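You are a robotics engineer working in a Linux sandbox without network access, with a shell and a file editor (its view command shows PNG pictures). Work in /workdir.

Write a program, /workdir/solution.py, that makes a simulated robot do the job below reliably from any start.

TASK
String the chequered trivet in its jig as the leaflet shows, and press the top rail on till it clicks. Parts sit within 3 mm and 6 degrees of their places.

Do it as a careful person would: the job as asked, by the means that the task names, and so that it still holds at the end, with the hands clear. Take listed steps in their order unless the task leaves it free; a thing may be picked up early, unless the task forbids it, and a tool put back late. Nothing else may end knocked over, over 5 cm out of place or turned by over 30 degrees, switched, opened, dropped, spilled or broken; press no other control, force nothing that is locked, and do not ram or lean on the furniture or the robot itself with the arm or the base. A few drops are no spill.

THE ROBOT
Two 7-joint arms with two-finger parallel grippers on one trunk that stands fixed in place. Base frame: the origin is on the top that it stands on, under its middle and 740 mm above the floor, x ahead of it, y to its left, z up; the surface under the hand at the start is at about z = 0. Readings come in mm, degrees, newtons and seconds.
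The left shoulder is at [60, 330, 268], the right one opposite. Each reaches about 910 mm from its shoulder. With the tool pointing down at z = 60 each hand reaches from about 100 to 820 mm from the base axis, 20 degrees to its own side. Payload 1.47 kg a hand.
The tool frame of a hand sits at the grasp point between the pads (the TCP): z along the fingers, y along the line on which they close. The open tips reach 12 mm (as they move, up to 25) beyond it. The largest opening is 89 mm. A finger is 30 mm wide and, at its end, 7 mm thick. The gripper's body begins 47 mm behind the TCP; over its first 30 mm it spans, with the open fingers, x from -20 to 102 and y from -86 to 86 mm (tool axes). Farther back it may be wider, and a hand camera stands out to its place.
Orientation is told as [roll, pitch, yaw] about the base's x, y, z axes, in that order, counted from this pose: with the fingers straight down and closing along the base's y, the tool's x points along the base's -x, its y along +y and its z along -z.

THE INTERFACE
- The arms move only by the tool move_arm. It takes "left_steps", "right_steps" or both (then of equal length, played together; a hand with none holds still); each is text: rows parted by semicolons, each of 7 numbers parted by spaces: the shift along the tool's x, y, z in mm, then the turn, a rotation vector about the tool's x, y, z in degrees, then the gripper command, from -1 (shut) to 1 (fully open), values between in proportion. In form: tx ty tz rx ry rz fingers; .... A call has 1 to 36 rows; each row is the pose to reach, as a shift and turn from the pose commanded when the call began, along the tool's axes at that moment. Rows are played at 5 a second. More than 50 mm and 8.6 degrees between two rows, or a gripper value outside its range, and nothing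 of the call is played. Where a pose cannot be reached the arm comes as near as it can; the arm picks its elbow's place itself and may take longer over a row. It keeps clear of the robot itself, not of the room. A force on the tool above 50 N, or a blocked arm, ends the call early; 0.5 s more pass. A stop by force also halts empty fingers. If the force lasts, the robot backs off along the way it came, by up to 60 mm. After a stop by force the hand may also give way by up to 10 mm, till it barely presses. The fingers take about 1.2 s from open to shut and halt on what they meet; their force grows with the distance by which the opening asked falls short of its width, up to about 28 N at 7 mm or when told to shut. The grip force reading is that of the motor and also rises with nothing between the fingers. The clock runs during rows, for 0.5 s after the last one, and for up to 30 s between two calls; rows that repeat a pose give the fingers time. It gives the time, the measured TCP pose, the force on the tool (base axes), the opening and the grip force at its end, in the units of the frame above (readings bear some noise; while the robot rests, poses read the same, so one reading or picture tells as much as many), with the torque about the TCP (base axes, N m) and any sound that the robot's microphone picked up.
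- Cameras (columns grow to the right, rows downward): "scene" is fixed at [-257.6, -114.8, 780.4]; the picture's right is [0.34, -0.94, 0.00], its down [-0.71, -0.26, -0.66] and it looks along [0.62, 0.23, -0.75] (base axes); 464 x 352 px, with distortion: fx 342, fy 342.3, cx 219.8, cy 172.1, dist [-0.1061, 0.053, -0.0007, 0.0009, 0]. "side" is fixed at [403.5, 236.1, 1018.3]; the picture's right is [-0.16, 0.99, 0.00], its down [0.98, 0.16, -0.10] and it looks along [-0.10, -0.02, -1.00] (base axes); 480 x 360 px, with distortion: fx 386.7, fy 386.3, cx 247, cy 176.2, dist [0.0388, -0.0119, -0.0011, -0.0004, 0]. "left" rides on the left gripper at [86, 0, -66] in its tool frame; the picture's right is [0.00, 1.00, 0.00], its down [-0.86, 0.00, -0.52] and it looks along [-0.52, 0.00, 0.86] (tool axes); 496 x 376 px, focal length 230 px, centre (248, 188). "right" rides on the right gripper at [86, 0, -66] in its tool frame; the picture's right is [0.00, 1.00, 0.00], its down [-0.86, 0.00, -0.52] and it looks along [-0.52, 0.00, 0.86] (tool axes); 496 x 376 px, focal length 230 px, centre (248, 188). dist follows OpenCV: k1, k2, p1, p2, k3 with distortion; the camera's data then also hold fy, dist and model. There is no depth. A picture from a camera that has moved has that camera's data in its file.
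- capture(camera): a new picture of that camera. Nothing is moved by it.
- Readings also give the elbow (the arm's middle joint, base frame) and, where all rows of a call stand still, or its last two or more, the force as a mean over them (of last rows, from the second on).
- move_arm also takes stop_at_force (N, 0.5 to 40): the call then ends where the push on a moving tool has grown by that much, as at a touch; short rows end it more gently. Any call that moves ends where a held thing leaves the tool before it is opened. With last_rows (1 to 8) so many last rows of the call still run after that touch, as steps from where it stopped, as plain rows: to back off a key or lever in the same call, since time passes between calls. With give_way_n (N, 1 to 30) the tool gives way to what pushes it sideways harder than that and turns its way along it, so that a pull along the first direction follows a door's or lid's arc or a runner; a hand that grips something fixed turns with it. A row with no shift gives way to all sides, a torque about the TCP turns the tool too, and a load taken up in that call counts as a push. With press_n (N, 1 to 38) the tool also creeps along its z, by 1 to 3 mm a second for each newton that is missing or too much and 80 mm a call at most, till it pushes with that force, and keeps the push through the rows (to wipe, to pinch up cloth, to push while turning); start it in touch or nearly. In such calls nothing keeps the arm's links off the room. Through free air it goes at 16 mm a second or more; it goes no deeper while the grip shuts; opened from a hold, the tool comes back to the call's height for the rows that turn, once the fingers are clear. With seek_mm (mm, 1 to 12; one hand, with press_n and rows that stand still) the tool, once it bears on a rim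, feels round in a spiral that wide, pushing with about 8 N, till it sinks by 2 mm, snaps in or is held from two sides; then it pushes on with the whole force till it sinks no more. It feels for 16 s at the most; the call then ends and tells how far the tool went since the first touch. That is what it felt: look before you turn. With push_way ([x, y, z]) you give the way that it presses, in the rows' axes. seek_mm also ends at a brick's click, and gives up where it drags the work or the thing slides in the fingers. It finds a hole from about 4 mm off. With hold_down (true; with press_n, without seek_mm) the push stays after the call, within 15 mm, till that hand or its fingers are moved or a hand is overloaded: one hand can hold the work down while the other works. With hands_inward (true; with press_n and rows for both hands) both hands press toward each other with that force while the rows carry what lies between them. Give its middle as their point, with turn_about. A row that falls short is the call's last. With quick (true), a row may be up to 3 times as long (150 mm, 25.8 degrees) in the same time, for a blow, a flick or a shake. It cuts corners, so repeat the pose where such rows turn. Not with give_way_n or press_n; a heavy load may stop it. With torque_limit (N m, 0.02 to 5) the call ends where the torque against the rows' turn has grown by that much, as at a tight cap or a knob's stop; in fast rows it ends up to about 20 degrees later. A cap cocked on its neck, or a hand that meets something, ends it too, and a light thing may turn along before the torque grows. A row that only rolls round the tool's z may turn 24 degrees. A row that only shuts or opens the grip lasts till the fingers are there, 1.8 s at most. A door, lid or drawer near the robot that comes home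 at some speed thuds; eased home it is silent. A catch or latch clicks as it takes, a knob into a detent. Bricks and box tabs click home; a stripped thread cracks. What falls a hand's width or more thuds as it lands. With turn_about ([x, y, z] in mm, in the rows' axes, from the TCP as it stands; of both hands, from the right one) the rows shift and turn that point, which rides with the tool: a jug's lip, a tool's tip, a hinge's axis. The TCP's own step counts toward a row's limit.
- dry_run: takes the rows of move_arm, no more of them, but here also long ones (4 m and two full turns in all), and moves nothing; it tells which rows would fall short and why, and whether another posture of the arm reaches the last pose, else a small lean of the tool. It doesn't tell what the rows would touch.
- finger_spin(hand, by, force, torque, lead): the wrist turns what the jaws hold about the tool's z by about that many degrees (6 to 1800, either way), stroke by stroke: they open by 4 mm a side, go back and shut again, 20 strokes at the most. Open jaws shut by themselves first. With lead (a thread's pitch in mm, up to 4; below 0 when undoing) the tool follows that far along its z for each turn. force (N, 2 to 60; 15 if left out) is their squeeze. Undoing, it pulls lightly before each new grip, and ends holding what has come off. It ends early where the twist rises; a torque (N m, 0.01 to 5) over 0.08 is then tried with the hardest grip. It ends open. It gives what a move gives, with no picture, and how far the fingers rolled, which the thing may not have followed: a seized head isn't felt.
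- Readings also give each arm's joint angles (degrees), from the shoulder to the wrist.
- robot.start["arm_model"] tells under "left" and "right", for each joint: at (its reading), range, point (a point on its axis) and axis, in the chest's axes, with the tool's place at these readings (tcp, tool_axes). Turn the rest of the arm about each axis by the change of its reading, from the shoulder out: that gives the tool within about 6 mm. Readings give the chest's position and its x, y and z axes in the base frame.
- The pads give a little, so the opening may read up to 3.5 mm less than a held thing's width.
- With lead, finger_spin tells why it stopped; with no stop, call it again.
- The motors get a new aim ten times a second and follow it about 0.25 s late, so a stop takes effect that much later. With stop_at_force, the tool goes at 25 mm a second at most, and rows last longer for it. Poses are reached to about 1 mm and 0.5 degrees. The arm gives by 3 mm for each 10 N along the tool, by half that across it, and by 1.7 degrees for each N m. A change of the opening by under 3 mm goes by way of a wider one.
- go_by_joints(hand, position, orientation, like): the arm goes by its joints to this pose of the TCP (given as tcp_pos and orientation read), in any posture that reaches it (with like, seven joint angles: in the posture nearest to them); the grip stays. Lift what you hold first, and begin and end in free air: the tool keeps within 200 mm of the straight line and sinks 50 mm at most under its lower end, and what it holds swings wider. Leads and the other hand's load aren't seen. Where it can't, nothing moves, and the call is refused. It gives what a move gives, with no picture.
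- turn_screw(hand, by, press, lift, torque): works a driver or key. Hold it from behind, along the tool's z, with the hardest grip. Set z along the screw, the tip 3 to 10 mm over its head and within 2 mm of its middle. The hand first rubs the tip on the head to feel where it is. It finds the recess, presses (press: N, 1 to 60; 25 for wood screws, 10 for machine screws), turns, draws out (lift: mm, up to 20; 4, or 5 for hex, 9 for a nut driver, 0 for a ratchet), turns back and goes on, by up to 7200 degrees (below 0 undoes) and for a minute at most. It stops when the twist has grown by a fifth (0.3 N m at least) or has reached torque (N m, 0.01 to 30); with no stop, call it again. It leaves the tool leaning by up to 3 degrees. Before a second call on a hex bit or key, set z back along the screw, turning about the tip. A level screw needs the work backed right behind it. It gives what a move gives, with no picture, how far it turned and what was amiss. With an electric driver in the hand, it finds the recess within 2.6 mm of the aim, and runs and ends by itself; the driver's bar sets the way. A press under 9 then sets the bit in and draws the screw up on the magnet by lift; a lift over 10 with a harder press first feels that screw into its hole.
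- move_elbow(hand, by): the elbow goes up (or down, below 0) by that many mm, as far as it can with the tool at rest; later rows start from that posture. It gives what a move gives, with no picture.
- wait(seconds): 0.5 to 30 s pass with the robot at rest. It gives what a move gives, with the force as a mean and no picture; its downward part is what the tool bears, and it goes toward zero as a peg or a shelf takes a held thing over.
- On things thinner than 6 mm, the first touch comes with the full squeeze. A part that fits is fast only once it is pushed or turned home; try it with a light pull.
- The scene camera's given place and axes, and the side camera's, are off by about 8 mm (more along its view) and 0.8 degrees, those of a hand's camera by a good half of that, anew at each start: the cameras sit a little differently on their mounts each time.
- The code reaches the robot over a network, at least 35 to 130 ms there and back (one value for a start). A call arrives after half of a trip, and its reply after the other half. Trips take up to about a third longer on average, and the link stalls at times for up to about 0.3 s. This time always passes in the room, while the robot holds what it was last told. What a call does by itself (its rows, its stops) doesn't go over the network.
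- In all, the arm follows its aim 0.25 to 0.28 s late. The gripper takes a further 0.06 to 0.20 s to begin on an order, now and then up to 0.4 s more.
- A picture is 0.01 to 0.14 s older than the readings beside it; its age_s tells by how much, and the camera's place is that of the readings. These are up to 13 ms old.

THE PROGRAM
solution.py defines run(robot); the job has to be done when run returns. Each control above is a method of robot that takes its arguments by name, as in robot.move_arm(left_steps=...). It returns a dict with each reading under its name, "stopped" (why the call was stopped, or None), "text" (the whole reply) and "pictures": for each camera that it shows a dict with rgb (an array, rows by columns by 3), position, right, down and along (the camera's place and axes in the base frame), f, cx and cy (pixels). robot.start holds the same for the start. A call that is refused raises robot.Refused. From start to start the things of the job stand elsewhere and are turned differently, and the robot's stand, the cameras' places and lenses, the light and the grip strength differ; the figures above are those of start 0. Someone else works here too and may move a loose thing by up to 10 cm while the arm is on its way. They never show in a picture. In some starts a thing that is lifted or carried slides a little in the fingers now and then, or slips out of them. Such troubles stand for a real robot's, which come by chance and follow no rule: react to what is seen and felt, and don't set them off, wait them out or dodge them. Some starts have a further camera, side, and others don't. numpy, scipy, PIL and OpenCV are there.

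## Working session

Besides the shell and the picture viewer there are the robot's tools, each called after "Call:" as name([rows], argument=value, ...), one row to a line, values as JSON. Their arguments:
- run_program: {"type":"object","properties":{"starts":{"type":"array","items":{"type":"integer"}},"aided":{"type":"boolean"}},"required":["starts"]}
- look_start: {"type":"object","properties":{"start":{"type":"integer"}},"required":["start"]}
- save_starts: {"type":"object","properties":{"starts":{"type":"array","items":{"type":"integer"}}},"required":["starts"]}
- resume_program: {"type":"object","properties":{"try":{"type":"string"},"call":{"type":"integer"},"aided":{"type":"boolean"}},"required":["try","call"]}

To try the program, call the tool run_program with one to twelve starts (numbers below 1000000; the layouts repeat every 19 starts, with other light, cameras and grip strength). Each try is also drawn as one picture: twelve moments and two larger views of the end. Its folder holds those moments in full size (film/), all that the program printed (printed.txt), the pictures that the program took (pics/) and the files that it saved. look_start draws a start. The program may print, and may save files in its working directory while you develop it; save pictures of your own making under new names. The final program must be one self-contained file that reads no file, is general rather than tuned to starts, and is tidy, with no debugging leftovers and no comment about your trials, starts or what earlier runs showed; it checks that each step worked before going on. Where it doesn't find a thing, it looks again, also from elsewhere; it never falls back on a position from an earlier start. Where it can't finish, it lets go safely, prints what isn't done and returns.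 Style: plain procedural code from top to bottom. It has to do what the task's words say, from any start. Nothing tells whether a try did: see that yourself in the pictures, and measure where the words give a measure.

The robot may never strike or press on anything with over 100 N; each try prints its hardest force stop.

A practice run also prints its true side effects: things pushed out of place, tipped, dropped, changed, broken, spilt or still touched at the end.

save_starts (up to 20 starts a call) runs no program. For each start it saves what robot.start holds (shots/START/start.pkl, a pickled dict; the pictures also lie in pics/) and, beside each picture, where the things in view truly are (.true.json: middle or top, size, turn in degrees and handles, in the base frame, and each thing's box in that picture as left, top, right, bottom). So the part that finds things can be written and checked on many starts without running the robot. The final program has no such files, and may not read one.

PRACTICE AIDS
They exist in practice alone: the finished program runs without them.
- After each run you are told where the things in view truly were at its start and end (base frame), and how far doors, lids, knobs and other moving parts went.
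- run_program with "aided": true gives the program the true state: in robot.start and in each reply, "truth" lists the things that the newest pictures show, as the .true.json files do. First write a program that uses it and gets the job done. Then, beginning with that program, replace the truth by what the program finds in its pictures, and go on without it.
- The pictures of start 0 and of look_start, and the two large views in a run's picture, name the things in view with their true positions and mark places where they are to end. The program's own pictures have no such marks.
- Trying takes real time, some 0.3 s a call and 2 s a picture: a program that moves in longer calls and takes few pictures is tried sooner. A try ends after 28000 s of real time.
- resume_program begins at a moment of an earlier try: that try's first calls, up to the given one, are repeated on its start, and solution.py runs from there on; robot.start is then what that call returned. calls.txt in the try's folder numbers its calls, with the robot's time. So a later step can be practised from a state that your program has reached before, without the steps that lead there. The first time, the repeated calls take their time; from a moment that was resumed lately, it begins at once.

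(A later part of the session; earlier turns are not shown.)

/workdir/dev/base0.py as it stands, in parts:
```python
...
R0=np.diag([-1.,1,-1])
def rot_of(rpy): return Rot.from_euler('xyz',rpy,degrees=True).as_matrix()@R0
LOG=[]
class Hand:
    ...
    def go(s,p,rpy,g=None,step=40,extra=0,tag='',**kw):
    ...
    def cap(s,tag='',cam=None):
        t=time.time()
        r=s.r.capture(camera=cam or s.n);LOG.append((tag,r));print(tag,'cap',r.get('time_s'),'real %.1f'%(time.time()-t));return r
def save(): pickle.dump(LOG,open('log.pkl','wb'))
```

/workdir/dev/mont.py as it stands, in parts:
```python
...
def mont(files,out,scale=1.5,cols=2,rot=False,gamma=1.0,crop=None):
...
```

```bash
cd /workdir; for D in runs/*_start36 runs/*_start55; do echo $D; grep -v 'cap None' $D/printed.txt | sed 's/left cmd//; s/None \[\]//; s/(left hand): the force.*got//' | cut -c1-170; done
```

```text
runs/008_start36
park right cmd [ 330 -400  300] [0, 0, 0] -> [329.0, -400.9, 301.0] [0.2, -0.2, 0.1] F [0.3, -0.5, -0.5] gap 88.6 0.0 t 1.8  real 1.8
x  [410 182 200] [0, 0, 92] -> [410.6, 181.7, 200.7] [0.1, 0.1, 92.1] F [0.0, 0.3, 0.2] gap 20.6 0.1 t 4.8  real 3.7
x  [410 182  86] [0, 0, 92] -> [410.2, 183.0, 86.3] [0.2, 0.0, 91.9] F [-0.7, 0.4, 0.3] gap 20.6 0.0 t 6.5  real 2.4
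grip  [410 182  86] [0, 0, 92] -> [410.0, 182.9, 86.3] [0.1, 0.0, 91.9] F [0.5, -0.3, 0.1] gap 2.7 23.8 t 7.9  real 2.4
    TRUE rod rail [410.0, 182.0, 72.0] -88.0 0 [18.0, 126.0] []
lift  [410 182 130] [0, 0, 92] -> [409.4, 182.2, 129.9] [0.1, 0.0, 91.9] F [0.3, -0.6, -0.4] gap 2.7 23.9 t 9.6  real 3.4
    TRUE rod rail [409.0, 182.0, 116.0] -88.0 0 [62.0, 170.0] []
    TRUE rod rail [410.0, 182.0, 116.0] -88.0 0 [62.0, 170.0] []
over  [330.   -9.7 130. ] [0, 0, 90] -> [328.8, -11.0, 130.4] [-0.1, 0.1, 89.8] F [-0.4, -0.1, -1.5] gap 2.7 24.0 t 11.6  real 4.4
    TRUE rod rail [329.0, -12.0, 116.0] -90.0 0 [62.0, 171.0] []
over  [330.   -8.7 101.4] [0, 0, 90] -> [329.7, -9.1, 102.1] [-0.1, 0.2, 89.9] F [-0.1, 0.1, 0.2] gap 2.7 23.3 t 12.9  real 2.5
down  [330.   -8.7  80.4] [0, 0, 90] -> [329.8, -9.3, 82.4] [-0.1, 0.0, 89.9] F [-1.2, -0.5, 2.1] gap 2.7 24.5 t 14.8  real 4.8
    TRUE rod rail [330.0, -10.0, 68.0] -90.0 0 [14.0, 122.0] []
open  [330.   -8.7  80.4] [0, 0, 90] -> [330.5, -8.6, 81.1] [0.0, -0.1, 90.0] F [0.1, -0.1, 0.5] gap 19.8 0.0 t 16.0  real 1.8
up  [330.   -9.7 190. ] [0, 0, 90] -> [330.9, -9.9, 190.0] [0.0, 0.0, 90.0] F [-0.6, 0.3, -0.1] gap 19.8 0.0 t 17.4  real 2.1
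    TRUE rod rail [330.0, -10.0, 68.0] -90.0 0 [14.0, 122.0] []
over  [416.  -31.5 190. ] [0, 0, 150] -> [417.0, -31.7, 189.8] [0.1, -0.1, 150.3] F [-0.7, 1.0, 0.8] gap 29.9 0.0 t 19.7  real 3.1
down  [416.  -31.5  36. ] [0, 0, 150] -> [415.9, -31.7, 36.7] [0.0, 0.0, 150.1] F [0.4, -1.2, 0.6] gap 29.9 0.0 t 21.4  real 2.7
grip  [416.  -31.5  36. ] [0, 0, 150] -> [415.3, -30.9, 36.0] [0.0, 0.0, 150.1] F [0.2, 0.3, 0.3] gap 12.3 26.2 t 22.8  real 2.7
    TRUE large pale block [416.0, -32.0, 19.0] 151.0 0 [0.0, 39.0] []
lift  [416.  -31.5 170. ] [0, 0, 150] -> [416.3, -30.5, 170.1] [0.0, -0.1, 150.1] F [-1.0, -0.4, 0.1] gap 12.3 26.9 t 24.6  real 4.9
    TRUE large pale block [417.0, -31.0, 154.0] 151.0 0 [135.0, 173.0] []
over  [330.  -58.4 170. ] [0, 0, 90] -> [328.4, -58.2, 170.0] [0.0, 0.1, 90.0] F [-0.7, 0.6, -0.1] gap 12.3 26.9 t 26.9  real 5.4
near  [330.  -58.4 162. ] [0, 0, 90] -> [329.2, -58.2, 162.9] [0.0, 0.1, 90.1] F [0.1, 0.3, -0.5] gap 12.3 27.4 t 27.7  real 1.7
    TRUE large pale block [329.0, -59.0, 147.0] 90.0 0 [127.0, 166.0] []
thread  [330.  -58.4  90. ] [0, 0, 90] -> [329.1, -59.4, 89.6] [0.1, 0.0, 90.1] F [0.3, 1.5, 1.0] gap 12.3 26.8 t 31.3  real 7.5
    TRUE large pale block [329.0, -61.0, 73.0] 90.0 0 [54.0, 93.0] []
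open  [330.  -58.4  90. ] [0, 0, 90] -> [329.3, -59.3, 90.5] [0.1, 0.0, 90.1] F [-0.1, -0.4, 0.3] gap 21.6 0.1 t 32.9  real 2.5
    TRUE large pale block [329.0, -59.0, 52.0] 88.0 0 [33.0, 72.0] []
up  [330.  -58.4 190. ] [0, 0, 90] -> [328.8, -59.5, 189.9] [0.1, 0.0, 90.2] F [0.0, -0.3, -0.1] gap 21.6 0.1 t 35.0  real 2.9
    TRUE large pale block [329.0, -59.0, 52.0] 88.0 0 [33.0, 72.0] []
over  [248.1 121.6 190. ] [0, 0, 66] -> [249.5, 122.8, 189.3] [-0.1, 0.0, 65.8] F [0.2, -0.6, 0.1] gap 30.3 0.0 t 36.8  real 1.7
down  [248.1 121.6  36. ] [0, 0, 66] -> [248.9, 120.8, 37.4] [0.1, -0.1, 65.9] F [0.8, 0.4, 0.2] gap 30.3 0.1 t 38.8  real 3.2
grip  [248.1 121.6  36. ] [0, 0, 66] -> [248.9, 120.8, 37.4] [0.0, -0.1, 65.9] F [-0.5, 0.2, -0.6] gap 12.4 27.2 t 40.1  real 2.5
    TRUE large pale block [249.0, 121.0, 19.0] -114.0 0 [0.0, 39.0] []
lift  [248.1 121.6 170. ] [0, 0, 66] -> [247.2, 121.6, 169.9] [0.1, -0.1, 65.8] F [-0.5, 0.1, -0.8] gap 12.4 27.0 t 42.0  real 4.4
    TRUE large pale block [248.0, 122.0, 152.0] -114.0 0 [133.0, 172.0] []
over  [330. -39. 170.] [0, 0, 90] -> [329.7, -37.4, 169.2] [-0.1, 0.0, 90.2] F [0.2, 1.0, -0.6] gap 12.4 27.0 t 43.8  real 3.8
near  [330. -39. 162.] [0, 0, 90] -> [330.1, -38.8, 161.5] [-0.2, -0.1, 90.1] F [-0.2, -1.4, -0.6] gap 12.4 27.4 t 44.5  real 1.7
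    TRUE large pale block [330.0, -38.0, 143.0] -90.0 0 [124.0, 163.0] []
thread  [330. -39.  90.] [0, 0, 90] -> [331.6, -40.0, 95.1] [-0.2, -0.1, 90.1] F [-0.1, 0.4, 1.1] gap 12.4 27.1 t 48.4 stopped in row 15  [] real 9.4
    TRUE large pale block [332.0, -40.0, 77.0] -90.0 0 [58.0, 97.0] []
open  [330.  -39.   95.1] [0, 0, 90] -> [331.3, -39.3, 95.1] [-0.2, -0.1, 90.1] F [-0.4, -0.1, -0.7] gap 21.7 0.1 t 49.7  real 2.4
    TRUE large pale block [329.0, -40.0, 52.0] -91.0 0 [33.0, 72.0] []
up  [330. -39. 190.] [0, 0, 90] -> [329.2, -38.0, 187.9] [-0.2, -0.1, 90.1] F [-0.5, -0.2, 0.1] gap 21.7 0.0 t 51.1  real 1.9
    TRUE large pale block [329.0, -40.0, 52.0] -91.0 0 [33.0, 72.0] []
over  [298.8 125.6 190. ] [0, 0, 17] -> [299.1, 125.5, 189.1] [0.1, -0.2, 16.9] F [0.2, -0.9, -0.5] gap 30.3 0.1 t 53.7  real 3.8
down  [298.8 125.6  27. ] [0, 0, 17] -> [299.0, 125.3, 26.8] [0.0, 0.0, 17.0] F [-0.3, -0.5, 0.4] gap 30.3 0.0 t 55.5  real 3.2
grip  [298.8 125.6  27. ] [0, 0, 17] -> [298.9, 125.5, 26.6] [0.0, 0.0, 17.0] F [1.7, 0.0, -0.1] gap 12.5 26.9 t 56.9  real 2.5
    TRUE large dark block [299.0, 126.0, 10.0] -163.0 0 [0.0, 19.0] []
lift  [298.8 125.6 170. ] [0, 0, 17] -> [298.1, 123.0, 170.0] [0.1, 0.0, 17.0] F [0.1, -1.3, 0.0] gap 12.5 26.8 t 58.7  real 3.8
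    TRUE large dark block [298.0, 123.0, 153.0] -163.0 0 [144.0, 163.0] []
over  [330.   -9.7 170. ] [0, 0, 90] -> [330.8, -9.1, 170.3] [0.0, 0.1, 90.0] F [0.8, 0.4, 0.2] gap 12.5 27.3 t 61.6  real 6.8
near  [330.   -9.7 153. ] [0, 0, 90] -> [330.5, -8.8, 154.1] [-0.1, 0.1, 89.9] F [0.0, -0.9, -0.4] gap 12.5 26.8 t 62.7  real 2.5
    TRUE large dark block [330.0, -9.0, 137.0] -90.0 0 [127.0, 147.0] []
thread  [330.   -9.7  80. ] [0, 0, 90] -> [330.2, -9.9, 80.3] [0.0, 0.1, 89.9] F [-0.7, 1.2, 0.5] gap 12.5 26.8 t 67.2  real 10.8
    TRUE large dark block [330.0, -10.0, 63.0] -90.0 0 [54.0, 73.0] []
open  [330.   -9.7  80. ] [0, 0, 90] -> [330.3, -9.9, 81.4] [-0.1, 0.1, 89.9] F [0.2, 0.7, -0.6] gap 21.5 0.0 t 68.2  real 1.3
    TRUE large dark block [331.0, -10.0, 43.0] -90.0 0 [33.0, 52.0] []
up  [330.   -9.7 190. ] [0, 0, 90] -> [331.0, -9.9, 190.4] [-0.1, 0.2, 89.9] F [0.3, 0.0, 0.3] gap 21.5 0.0 t 69.6  real 2.0
    TRUE large dark block [331.0, -10.0, 43.0] -90.0 0 [33.0, 52.0] []
x  [330 -10 170] [0, 0, 0] -> [329.7, -10.3, 170.1] [0.1, 0.2, 0.0] F [0.0, -0.1, -0.3] gap 88.3 0.1 t 72.6  real 3.7
x  [300 -10 130] [0, -10, 0] -> [299.7, -10.1, 130.6] [-0.2, -10.1, 0.0] F [0.3, -0.6, 0.9] gap 88.3 0.1 t 73.6  real 1.7
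REAL 158.32684755325317 1797965557.9549506
runs/008_start55
park right cmd [ 330 -400  300] [0, 0, 0] -> [329.3, -400.7, 299.1] [0.2, -0.2, 0.0] F [0.1, 0.4, -0.1] gap 88.5 0.0 t 2.0  real 3.1
x  [410 182 200] [0, 0, 92] -> [410.1, 182.0, 199.5] [-0.2, -0.1, 92.1] F [0.2, 0.7, 0.4] gap 19.8 0.1 t 5.0  real 3.8
x  [410 182  86] [0, 0, 92] -> [410.7, 181.5, 86.0] [0.0, -0.1, 92.0] F [0.3, -0.3, -0.3] gap 19.8 0.0 t 6.7  real 2.9
grip  [410 182  86] [0, 0, 92] -> [410.5, 181.7, 85.7] [0.0, -0.1, 92.0] F [0.0, -0.4, 0.0] gap 3.0 25.0 t 8.1  real 3.4
    TRUE rod rail [410.0, 182.0, 72.0] -88.0 0 [18.0, 126.0] []
lift  [410 182 130] [0, 0, 92] -> [409.9, 181.9, 129.9] [0.0, -0.1, 92.0] F [-1.0, 0.2, -0.1] gap 3.0 25.2 t 9.8  real 3.7
    TRUE rod rail [410.0, 183.0, 116.0] -88.0 0 [62.0, 170.0] []
    TRUE rod rail [410.0, 183.0, 116.0] -88.0 0 [62.0, 170.0] []
over  [330.   -9.7 130. ] [0, 0, 90] -> [329.6, -10.0, 129.0] [0.2, 0.2, 90.2] F [0.0, 0.1, -0.5] gap 3.0 25.0 t 12.0  real 5.2
    TRUE rod rail [330.0, -9.0, 115.0] -90.0 0 [61.0, 170.0] []
over  [330.  -10.7 101. ] [0, 0, 90] -> [330.0, -10.9, 100.9] [-0.1, -0.2, 89.8] F [-0.8, -0.3, -1.3] gap 3.0 24.5 t 13.3  real 2.6
down  [330.  -10.7  80. ] [0, 0, 90] -> [330.0, -10.9, 81.6] [-0.1, -0.2, 89.8] F [-0.7, 1.2, 2.6] gap 3.0 25.2 t 15.3  real 4.5
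    TRUE rod rail [330.0, -10.0, 68.0] -90.0 0 [14.0, 122.0] []
open  [330.  -10.7  80. ] [0, 0, 90] -> [329.9, -10.9, 81.5] [-0.1, -0.2, 89.8] F [0.7, 0.3, -0.4] gap 20.0 0.0 t 16.7  real 2.3
up  [330.   -9.7 190. ] [0, 0, 90] -> [328.3, -9.6, 189.6] [-0.1, -0.1, 89.8] F [-0.4, -0.1, -0.5] gap 20.0 0.0 t 18.1  real 1.9
    TRUE rod rail [330.0, -10.0, 68.0] -90.0 0 [14.0, 122.0] []
over  [416.  -31.5 190. ] [0, 0, 150] -> [416.3, -32.8, 190.5] [-0.3, -0.1, 150.0] F [0.2, 0.2, -0.5] gap 29.9 0.1 t 20.4  real 3.1
down  [416.  -31.5  36. ] [0, 0, 150] -> [415.6, -31.6, 35.6] [-0.1, 0.1, 149.8] F [0.6, -0.2, 0.3] gap 29.9 0.1 t 22.1  real 1.9
grip  [416.  -31.5  36. ] [0, 0, 150] -> [415.3, -31.3, 35.2] [-0.1, 0.1, 149.9] F [0.0, 0.1, -0.9] gap 12.2 27.6 t 23.5  real 2.6
    TRUE large pale block [416.0, -32.0, 19.0] 150.0 0 [0.0, 39.0] []
lift  [416.  -31.5 170. ] [0, 0, 150] -> [415.8, -32.3, 170.1] [0.0, 0.1, 149.9] F [1.2, 0.1, 0.2] gap 12.2 28.1 t 25.4  real 4.4
    TRUE large pale block [417.0, -33.0, 154.0] 150.0 0 [135.0, 174.0] []
over  [330.  -58.4 170. ] [0, 0, 90] -> [329.8, -58.7, 170.1] [0.1, 0.1, 90.0] F [0.0, -0.6, 0.1] gap 12.2 28.2 t 27.7  real 5.2
near  [330.  -58.4 162. ] [0, 0, 90] -> [330.0, -58.8, 161.4] [0.1, 0.0, 90.0] F [0.1, 0.1, 0.0] gap 12.2 27.6 t 28.4  real 1.8
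    TRUE large pale block [330.0, -60.0, 146.0] 90.0 0 [126.0, 165.0] []
thread  [330.  -58.4  90. ] [0, 0, 90] -> [330.4, -58.6, 89.9] [0.1, 0.0, 90.0] F [-0.1, 0.3, -0.8] gap 12.2 28.3 t 32.1  real 8.5
    TRUE large pale block [330.0, -60.0, 74.0] 90.0 0 [55.0, 93.0] []
open  [330.  -58.4  90. ] [0, 0, 90] -> [330.4, -58.6, 89.8] [0.1, 0.0, 90.0] F [-0.2, -1.3, 0.6] gap 22.5 0.1 t 33.4  real 1.9
    TRUE large pale block [330.0, -60.0, 52.0] 89.0 0 [33.0, 72.0] []
up  [330.  -58.4 190. ] [0, 0, 90] -> [330.4, -58.5, 190.3] [0.0, 0.1, 90.0] F [0.6, -0.1, 0.0] gap 22.5 0.1 t 34.8  real 2.0
    TRUE large pale block [330.0, -60.0, 52.0] 89.0 0 [33.0, 72.0] []
over  [248.1 121.6 190. ] [0, 0, 66] -> [246.9, 121.8, 189.0] [0.1, 0.1, 65.9] F [-0.2, 0.4, -0.7] gap 30.5 0.0 t 36.6  real 2.7
down  [248.1 121.6  36. ] [0, 0, 66] -> [247.6, 122.1, 35.4] [0.4, -0.1, 65.9] F [-0.1, 0.9, 0.3] gap 30.5 0.0 t 38.4  real 2.2
grip  [248.1 121.6  36. ] [0, 0, 66] -> [247.6, 122.1, 35.6] [0.3, 0.0, 65.9] F [0.0, 0.1, 0.3] gap 12.4 27.9 t 39.8  real 2.2
    TRUE large pale block [247.0, 122.0, 19.0] -114.0 0 [0.0, 39.0] []
lift  [248.1 121.6 170. ] [0, 0, 66] -> [247.4, 121.5, 170.0] [0.0, 0.1, 66.0] F [-1.2, 0.4, 0.0] gap 12.4 27.8 t 41.7  real 4.6
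    TRUE large pale block [247.0, 121.0, 154.0] -114.0 0 [135.0, 173.0] []
over  [330. -39. 170.] [0, 0, 90] -> [329.7, -40.8, 169.2] [0.1, 0.1, 90.0] F [-0.1, 0.3, -0.1] gap 12.4 28.1 t 43.5  real 3.6
near  [330. -39. 162.] [0, 0, 90] -> [329.7, -39.8, 161.3] [0.1, 0.1, 90.0] F [0.0, 0.4, 0.0] gap 12.4 28.0 t 44.3  real 1.8
    TRUE large pale block [330.0, -40.0, 145.0] -90.0 0 [126.0, 164.0] []
thread  [330. -39.  90.] [0, 0, 90] -> [330.8, -39.1, 95.0] [0.1, 0.1, 90.0] F [-0.7, -0.4, 0.4] gap 12.4 27.7 t 48.1 stopped in row 15  [] real 9.9
    TRUE large pale block [331.0, -40.0, 79.0] -90.0 0 [60.0, 98.0] []
open  [330. -39.  95.] [0, 0, 90] -> [330.8, -39.1, 95.0] [0.1, 0.1, 90.0] F [1.0, -0.1, 0.2] gap 22.2 0.1 t 49.4  real 2.3
    TRUE large pale block [331.0, -40.0, 52.0] -95.0 0 [33.0, 72.0] []
up  [330. -39. 190.] [0, 0, 90] -> [329.8, -38.8, 189.6] [0.1, 0.1, 90.0] F [0.0, 0.6, -0.8] gap 22.2 0.1 t 50.8  real 2.1
    TRUE large pale block [331.0, -40.0, 52.0] -95.0 0 [33.0, 72.0] []
over  [298.8 125.6 190. ] [0, 0, 17] -> [298.8, 125.0, 189.9] [-0.3, 0.1, 16.7] F [-0.1, 0.8, 0.4] gap 30.7 0.1 t 53.5  real 3.4
down  [298.8 125.6  27. ] [0, 0, 17] -> [298.6, 125.1, 27.7] [-0.2, 0.1, 16.9] F [0.3, -0.2, 0.0] gap 30.7 0.1 t 55.3  real 3.1
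grip  [298.8 125.6  27. ] [0, 0, 17] -> [299.2, 125.7, 27.2] [-0.2, 0.1, 16.9] F [0.4, -0.4, 0.7] gap 12.1 28.0 t 56.6  real 2.3
    TRUE large dark block [299.0, 126.0, 10.0] -163.0 0 [0.0, 19.0] []
lift  [298.8 125.6 170. ] [0, 0, 17] -> [298.1, 125.6, 169.0] [0.1, 0.0, 16.8] F [0.4, -0.8, 0.1] gap 12.1 28.1 t 58.5  real 4.5
    TRUE large dark block [298.0, 126.0, 152.0] -163.0 0 [142.0, 161.0] []
over  [330.   -9.7 170. ] [0, 0, 90] -> [330.0, -10.5, 169.4] [0.2, 0.1, 89.7] F [0.2, -1.3, -1.2] gap 12.1 27.8 t 61.3  real 4.8
near  [330.   -9.7 153. ] [0, 0, 90] -> [329.6, -10.1, 152.7] [0.2, 0.0, 89.7] F [0.1, 0.2, -0.6] gap 12.1 27.7 t 62.3  real 1.6
    TRUE large dark block [329.0, -10.0, 135.0] -90.0 0 [125.0, 144.0] []
thread  [330.   -9.7  80. ] [0, 0, 90] -> [330.3, -10.2, 79.7] [0.1, 0.1, 89.7] F [-0.1, 0.2, 0.4] gap 12.1 27.7 t 66.2  real 8.2
    TRUE large dark block [330.0, -10.0, 62.0] -90.0 0 [52.0, 71.0] []
open  [330.   -9.7  80. ] [0, 0, 90] -> [330.2, -10.1, 79.5] [0.2, 0.1, 89.7] F [-0.6, -0.5, 0.2] gap 21.6 0.2 t 67.8  real 2.3
    TRUE large dark block [330.0, -10.0, 43.0] -90.0 0 [33.0, 52.0] []
up  [330.   -9.7 190. ] [0, 0, 90] -> [330.9, -9.6, 188.9] [0.1, 0.1, 89.7] F [-0.6, 0.0, -0.1] gap 21.6 0.1 t 69.2  real 1.8
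    TRUE large dark block [330.0, -10.0, 43.0] -90.0 0 [33.0, 52.0] []
x  [330 -10 170] [0, 0, 0] -> [330.1, -9.9, 169.2] [0.1, 0.2, -0.4] F [0.2, 0.0, -0.1] gap 88.7 0.1 t 72.2  real 4.4
x  [300 -10 130] [0, -10, 0] -> [299.6, -10.9, 129.5] [0.1, -9.7, -0.1] F [-0.3, 0.7, 0.3] gap 88.7 0.0 t 73.2  real 1.6
REAL 157.92078232765198 1797965561.2172859
```

```bash
cd /workdir; D=runs/008_start55; python3 dev/mont.py $(ls $D/pics/*.png | tail -16 | sed -n '1p;2p;3p;4p;8p;10p;11p;12p;13p;14p') --crop 178 80 318 330 -s 2.7 -c 5 -g 0.8 -o v/a.png; python3 dev/mont.py $(ls $D/pics/*.png | tail -2) -s 1.9 -c 2 -g 0.8 -o v/b.png
```

```text
(no output)
```

View /workdir/v/a.png

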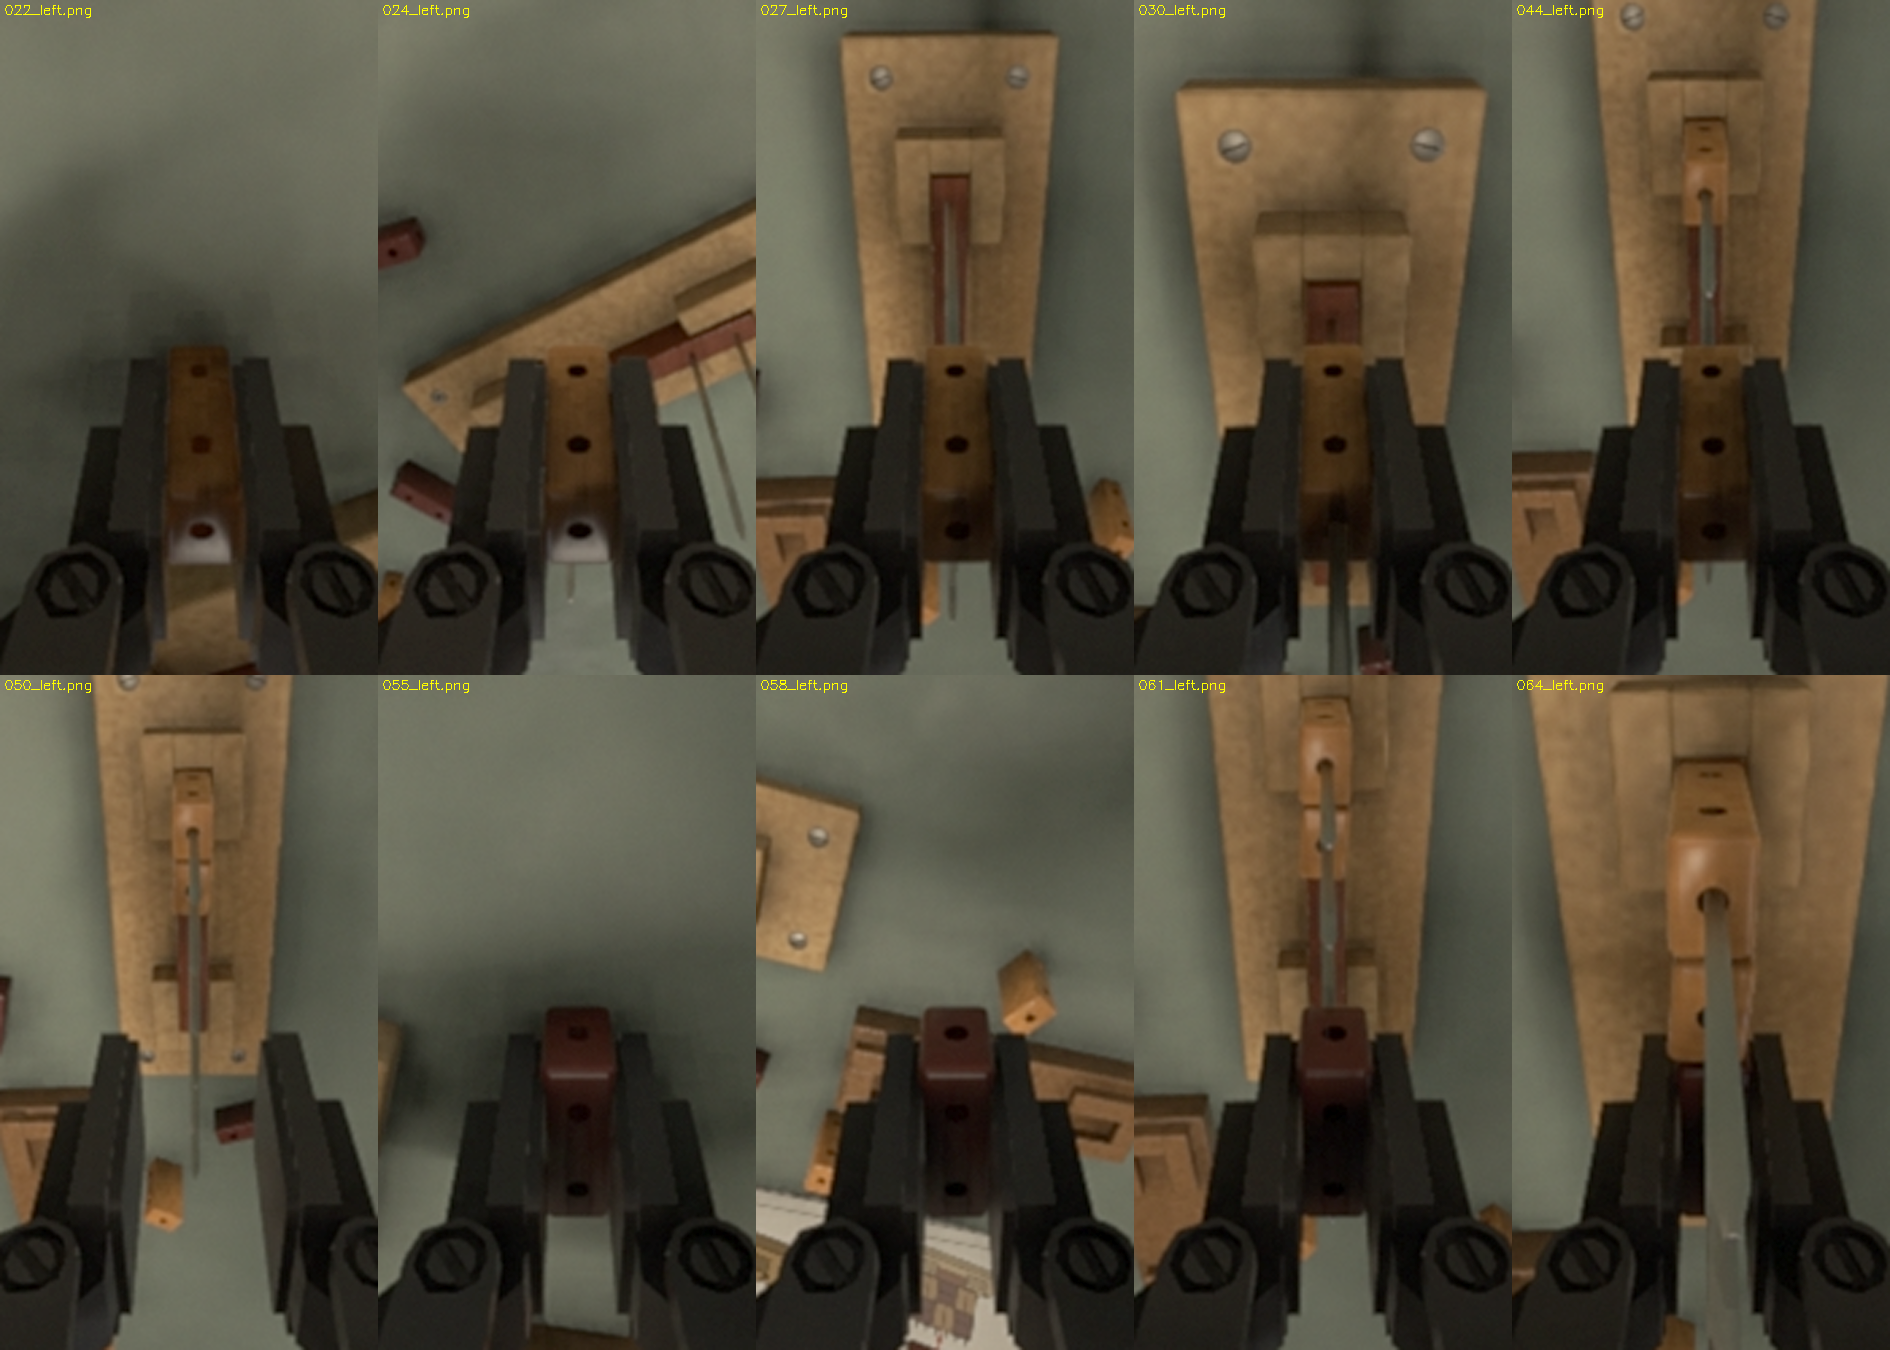

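View /workdir/v/b.png

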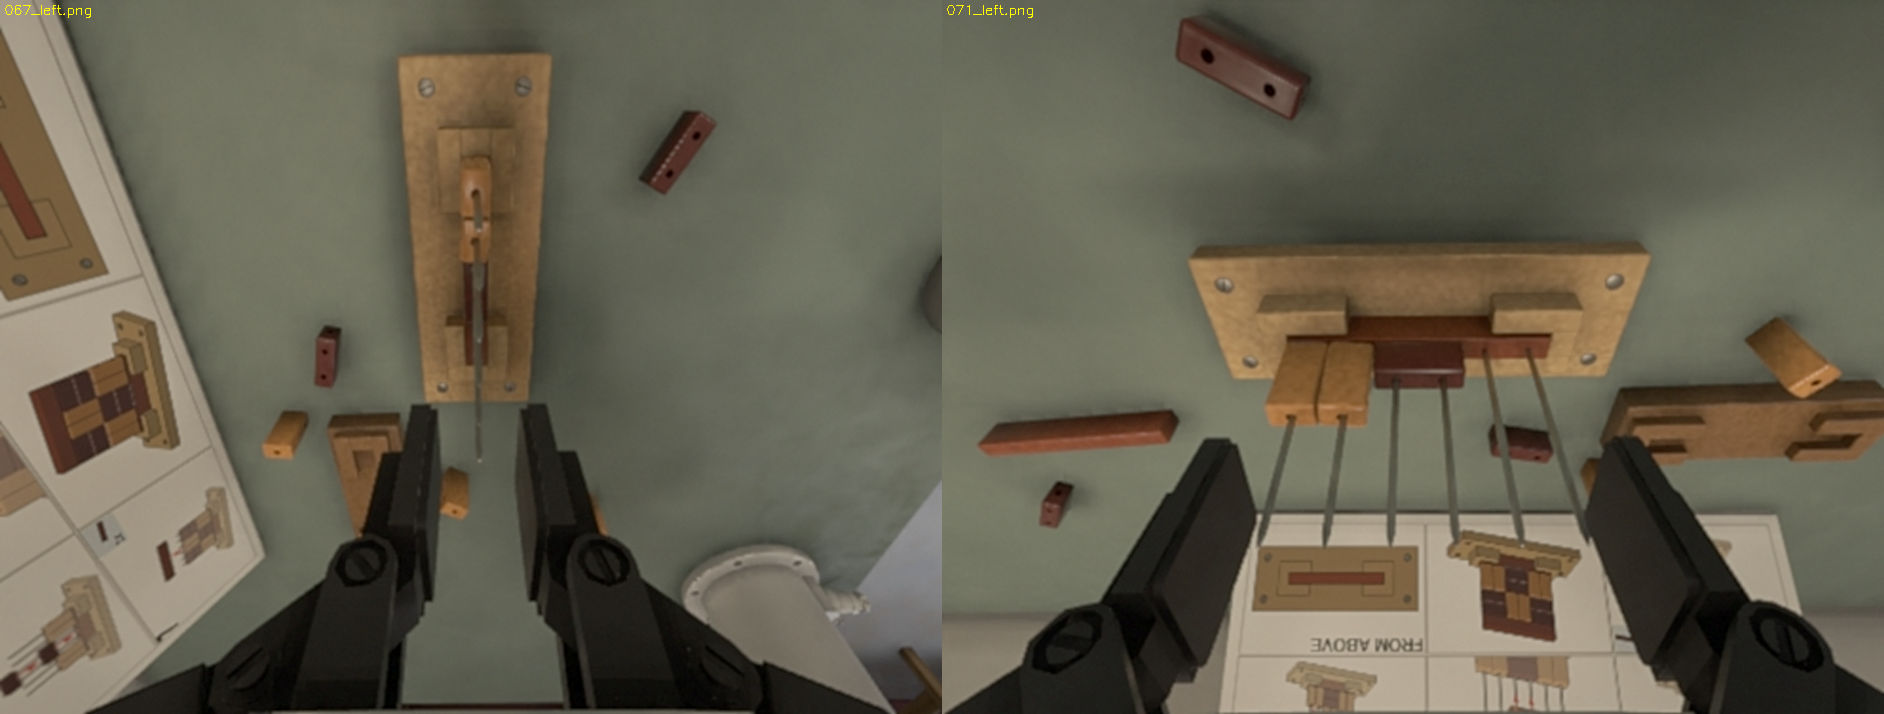

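```bash
cd /workdir; cat > dev/col.py <<'E'
import pickle,numpy as np,cv2,sys
sys.path.insert(0,'dev')
from mont import mont
ims=[]
for s in [31,2001,4003,8007,74,93,3002,4]:
    p=pickle.load(open(f'shots/{s}/start.pkl','rb'))['pictures']['right']
    im=cv2.GaussianBlur(p['rgb'].astype(np.float32),(0,0),.7)
    r=np.log((im[...,0]+4)/(im[...,1]+4));b=np.log((im[...,2]+4)/(im[...,1]+4))
    top=r[:150];m=np.percentile(top,25);mb=np.median(b[:150][top<m+.03])
    print(s,round(m,3),round(mb,3),im[:150].reshape(-1,3).mean(0).round())
    a=cv2.applyColorMap(np.clip((r-m+.1)*255/.8,0,255).astype(np.uint8),cv2.COLORMAP_TURBO)
    c=cv2.applyColorMap(np.clip((mb-b+.2)*255/1.,0,255).astype(np.uint8),cv2.COLORMAP_TURBO)
    ims+=[a[:250],c[:250]]
mont(ims,'v/a.png',.95,4)
E
python3 dev/col.py
```

```text
31 -0.059 -0.149 [80. 80. 67.]
2001 0.026 -0.102 [96. 89. 80.]
4003 0.011 -0.183 [81. 77. 63.]
8007 0.099 -0.235 [75. 64. 49.]
74 0.005 -0.152 [74. 69. 56.]
93 0.039 -0.151 [98. 86. 70.]
3002 -0.026 -0.124 [85. 80. 68.]
4 -0.014 -0.145 [122. 120. 103.]
```

View /workdir/v/a.png

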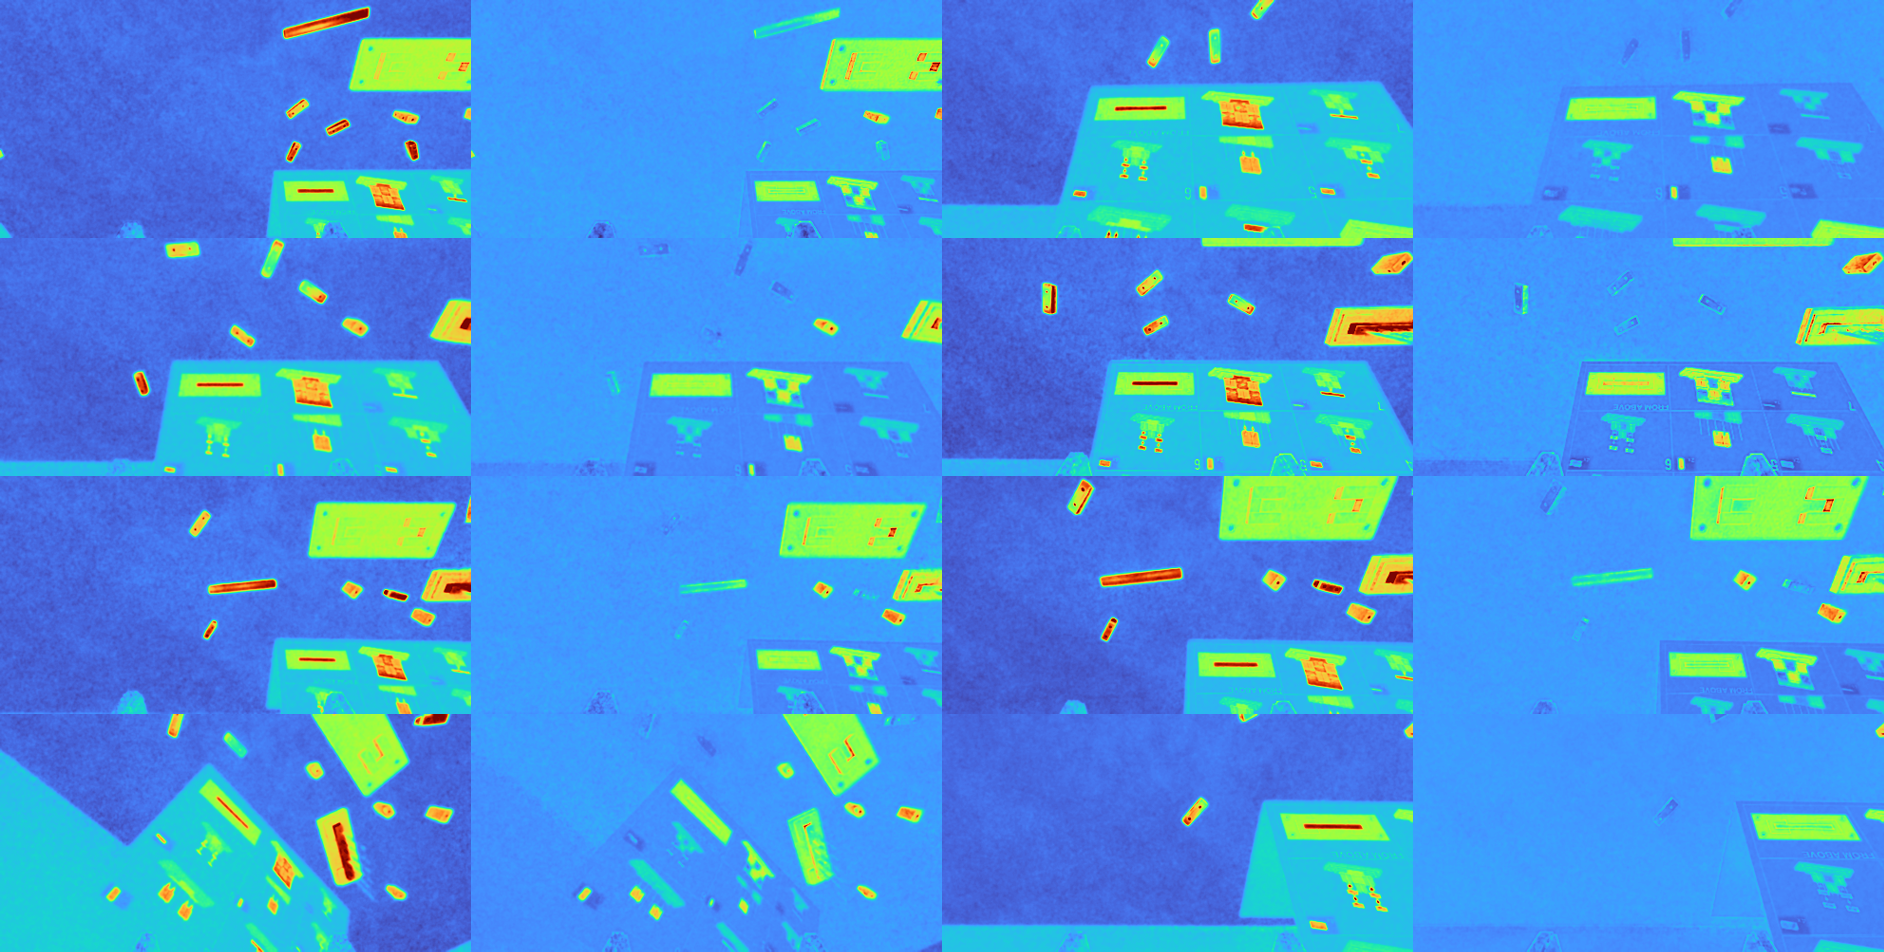

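```bash
cd /workdir; cat dev/base0.py > solution.py; cat >> solution.py <<'E'
import sys
CAM=np.array([86,0,-66.])
def view(target,dist,yaw,pitch,roll=0):
    R=Rot.from_euler('z',yaw,degrees=True).as_matrix()@Rot.from_euler('y',pitch,degrees=True).as_matrix()@Rot.from_euler('x',roll,degrees=True).as_matrix()@R0
    d=R@np.array([-0.35,0,0.94])
    return np.array(target)-d*dist-R@CAM,R
def G(gap): return gap/44.4-1
def near(r,name,p):
    T=[t for t in r['truth'] if name in t['name']]
    return min(T,key=lambda t:np.linalg.norm(np.array(t['centre'])-p)) if T else None
def cycle(H,name,xy,zg,via,yr):
    r=LOG[-1][1];xy=np.array(xy,float)
    t=near(r,name,np.r_[xy,15])
    if t and np.linalg.norm(t['centre'][:2]-xy)<3: xy=np.array(t['centre'][:2])
    yaw=yr
    H.go(np.r_[xy,175],[0,0,yaw],tag='over',g=G(24));r=H.cap('look')
    t=near(r,name,np.r_[xy,15])
    if t is None or t['tilt'] or np.linalg.norm(t['centre'][:2]-xy)>2: print('EV moved',name,xy,t);return
    r=H.go(np.r_[xy,zg],[0,0,yaw],tag='down',step=30);t=near(r,name,np.r_[xy,15])
    if np.linalg.norm(t['centre'][:2]-xy)>2: print('EV moved late',name,xy,t);H.go(np.r_[xy,175],[0,0,yaw],tag='up');return
    offs=[]
    def note(r):
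        p=np.array(r[H.n+'_tcp_pos']);t=near(r,name,p)
        o=rot_of(r[H.n+'_orientation']).T@(t['centre']-p)
        offs.append((round(float(o[0]),1),round(float(o[2]),1),t['tilt'],r[H.n+'_finger_gap'],'STOP' if r['stopped'] else ''))
        if r['stopped']: print('EV stop',r['stopped']);H.p=p;H.R=rot_of(r[H.n+'_orientation'])
    note(H.go(np.r_[xy,zg],[0,0,yaw],tag='grip',g=-1))
    note(H.go(np.r_[xy,170],[0,0,yaw],tag='lift',step=25))
    note(H.go(np.r_[via,170],[0,0,90 if H.n=='left' else -90],tag='carry'));H.cap('held')
    r=H.go(np.r_[xy,170],[0,0,yaw],tag='back');note(r)
    dz=offs[-1][1]-offs[0][1]
    note(H.go(np.r_[xy,zg+(dz if abs(dz)<30 else 40)],[0,0,yaw],tag='put',step=30))
    H.go(H.p,[0,0,yaw],tag='open',g=G(24))
    H.go(np.r_[H.p[:2],175],[0,0,yaw],tag='up')
    print('EV cycle',name,offs)
def run(robot):
    t0=time.time();sys.stdout=open('out.txt','w')
    L=Hand(robot,'left');R=Hand(robot,'right');LOG.append(('start',robot.start))
    try:
        for H,s in((R,-1),(L,1)):
            for k,(dist,yaw,pitch,roll) in enumerate([(400,30,22,0),(230,90,0,0),(220,20,10,0),(230,160,20,0)]):
                if H is R and k==0: L.go([330,420,320],[0,0,60],tag='park')
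                p,Rm=view([330,-10,12],dist,yaw*s,pitch,roll)
                H.go(p,Rm,tag=f'v{k}');H.cap(f'v{k}')
            if H is R: R.go([330,-400,300],[0,0,-60],tag='park')
        L.go([330,0,200],[0,0,90],tag='x')
        cycle(L,'rod rail',[410,182],86,[330,-10],92)
        for name,xy,yaw in [('pale',[416,-31.5],150),('pale',[248,121.6],66),('dark',[299,125.6],17),('dark',[226,-67],62),('dark',[428,54],77),('pale',[238,200],136)]:
            cycle(L,name,xy,36 if name=='pale' else 27,[330,-10],yaw)
        L.go([330,420,320],[0,0,60],tag='park');R.go([330,-300,200],[0,0,-60],tag='x')
        for name,xy,yaw in [('top rail',[414,-218],-84),('dark',[195,-191],-69),('dark',[321,-284],-42),('pale',[416,-31.5],-30),('top rail',[414,-218],-84)]:
            cycle(R,name,xy,36 if name=='pale' else 27,[330,-10],yaw)
    finally:
        print('REAL',time.time()-t0,t0);sys.stdout.flush()
        save()
E
```

```text
(no output)
```

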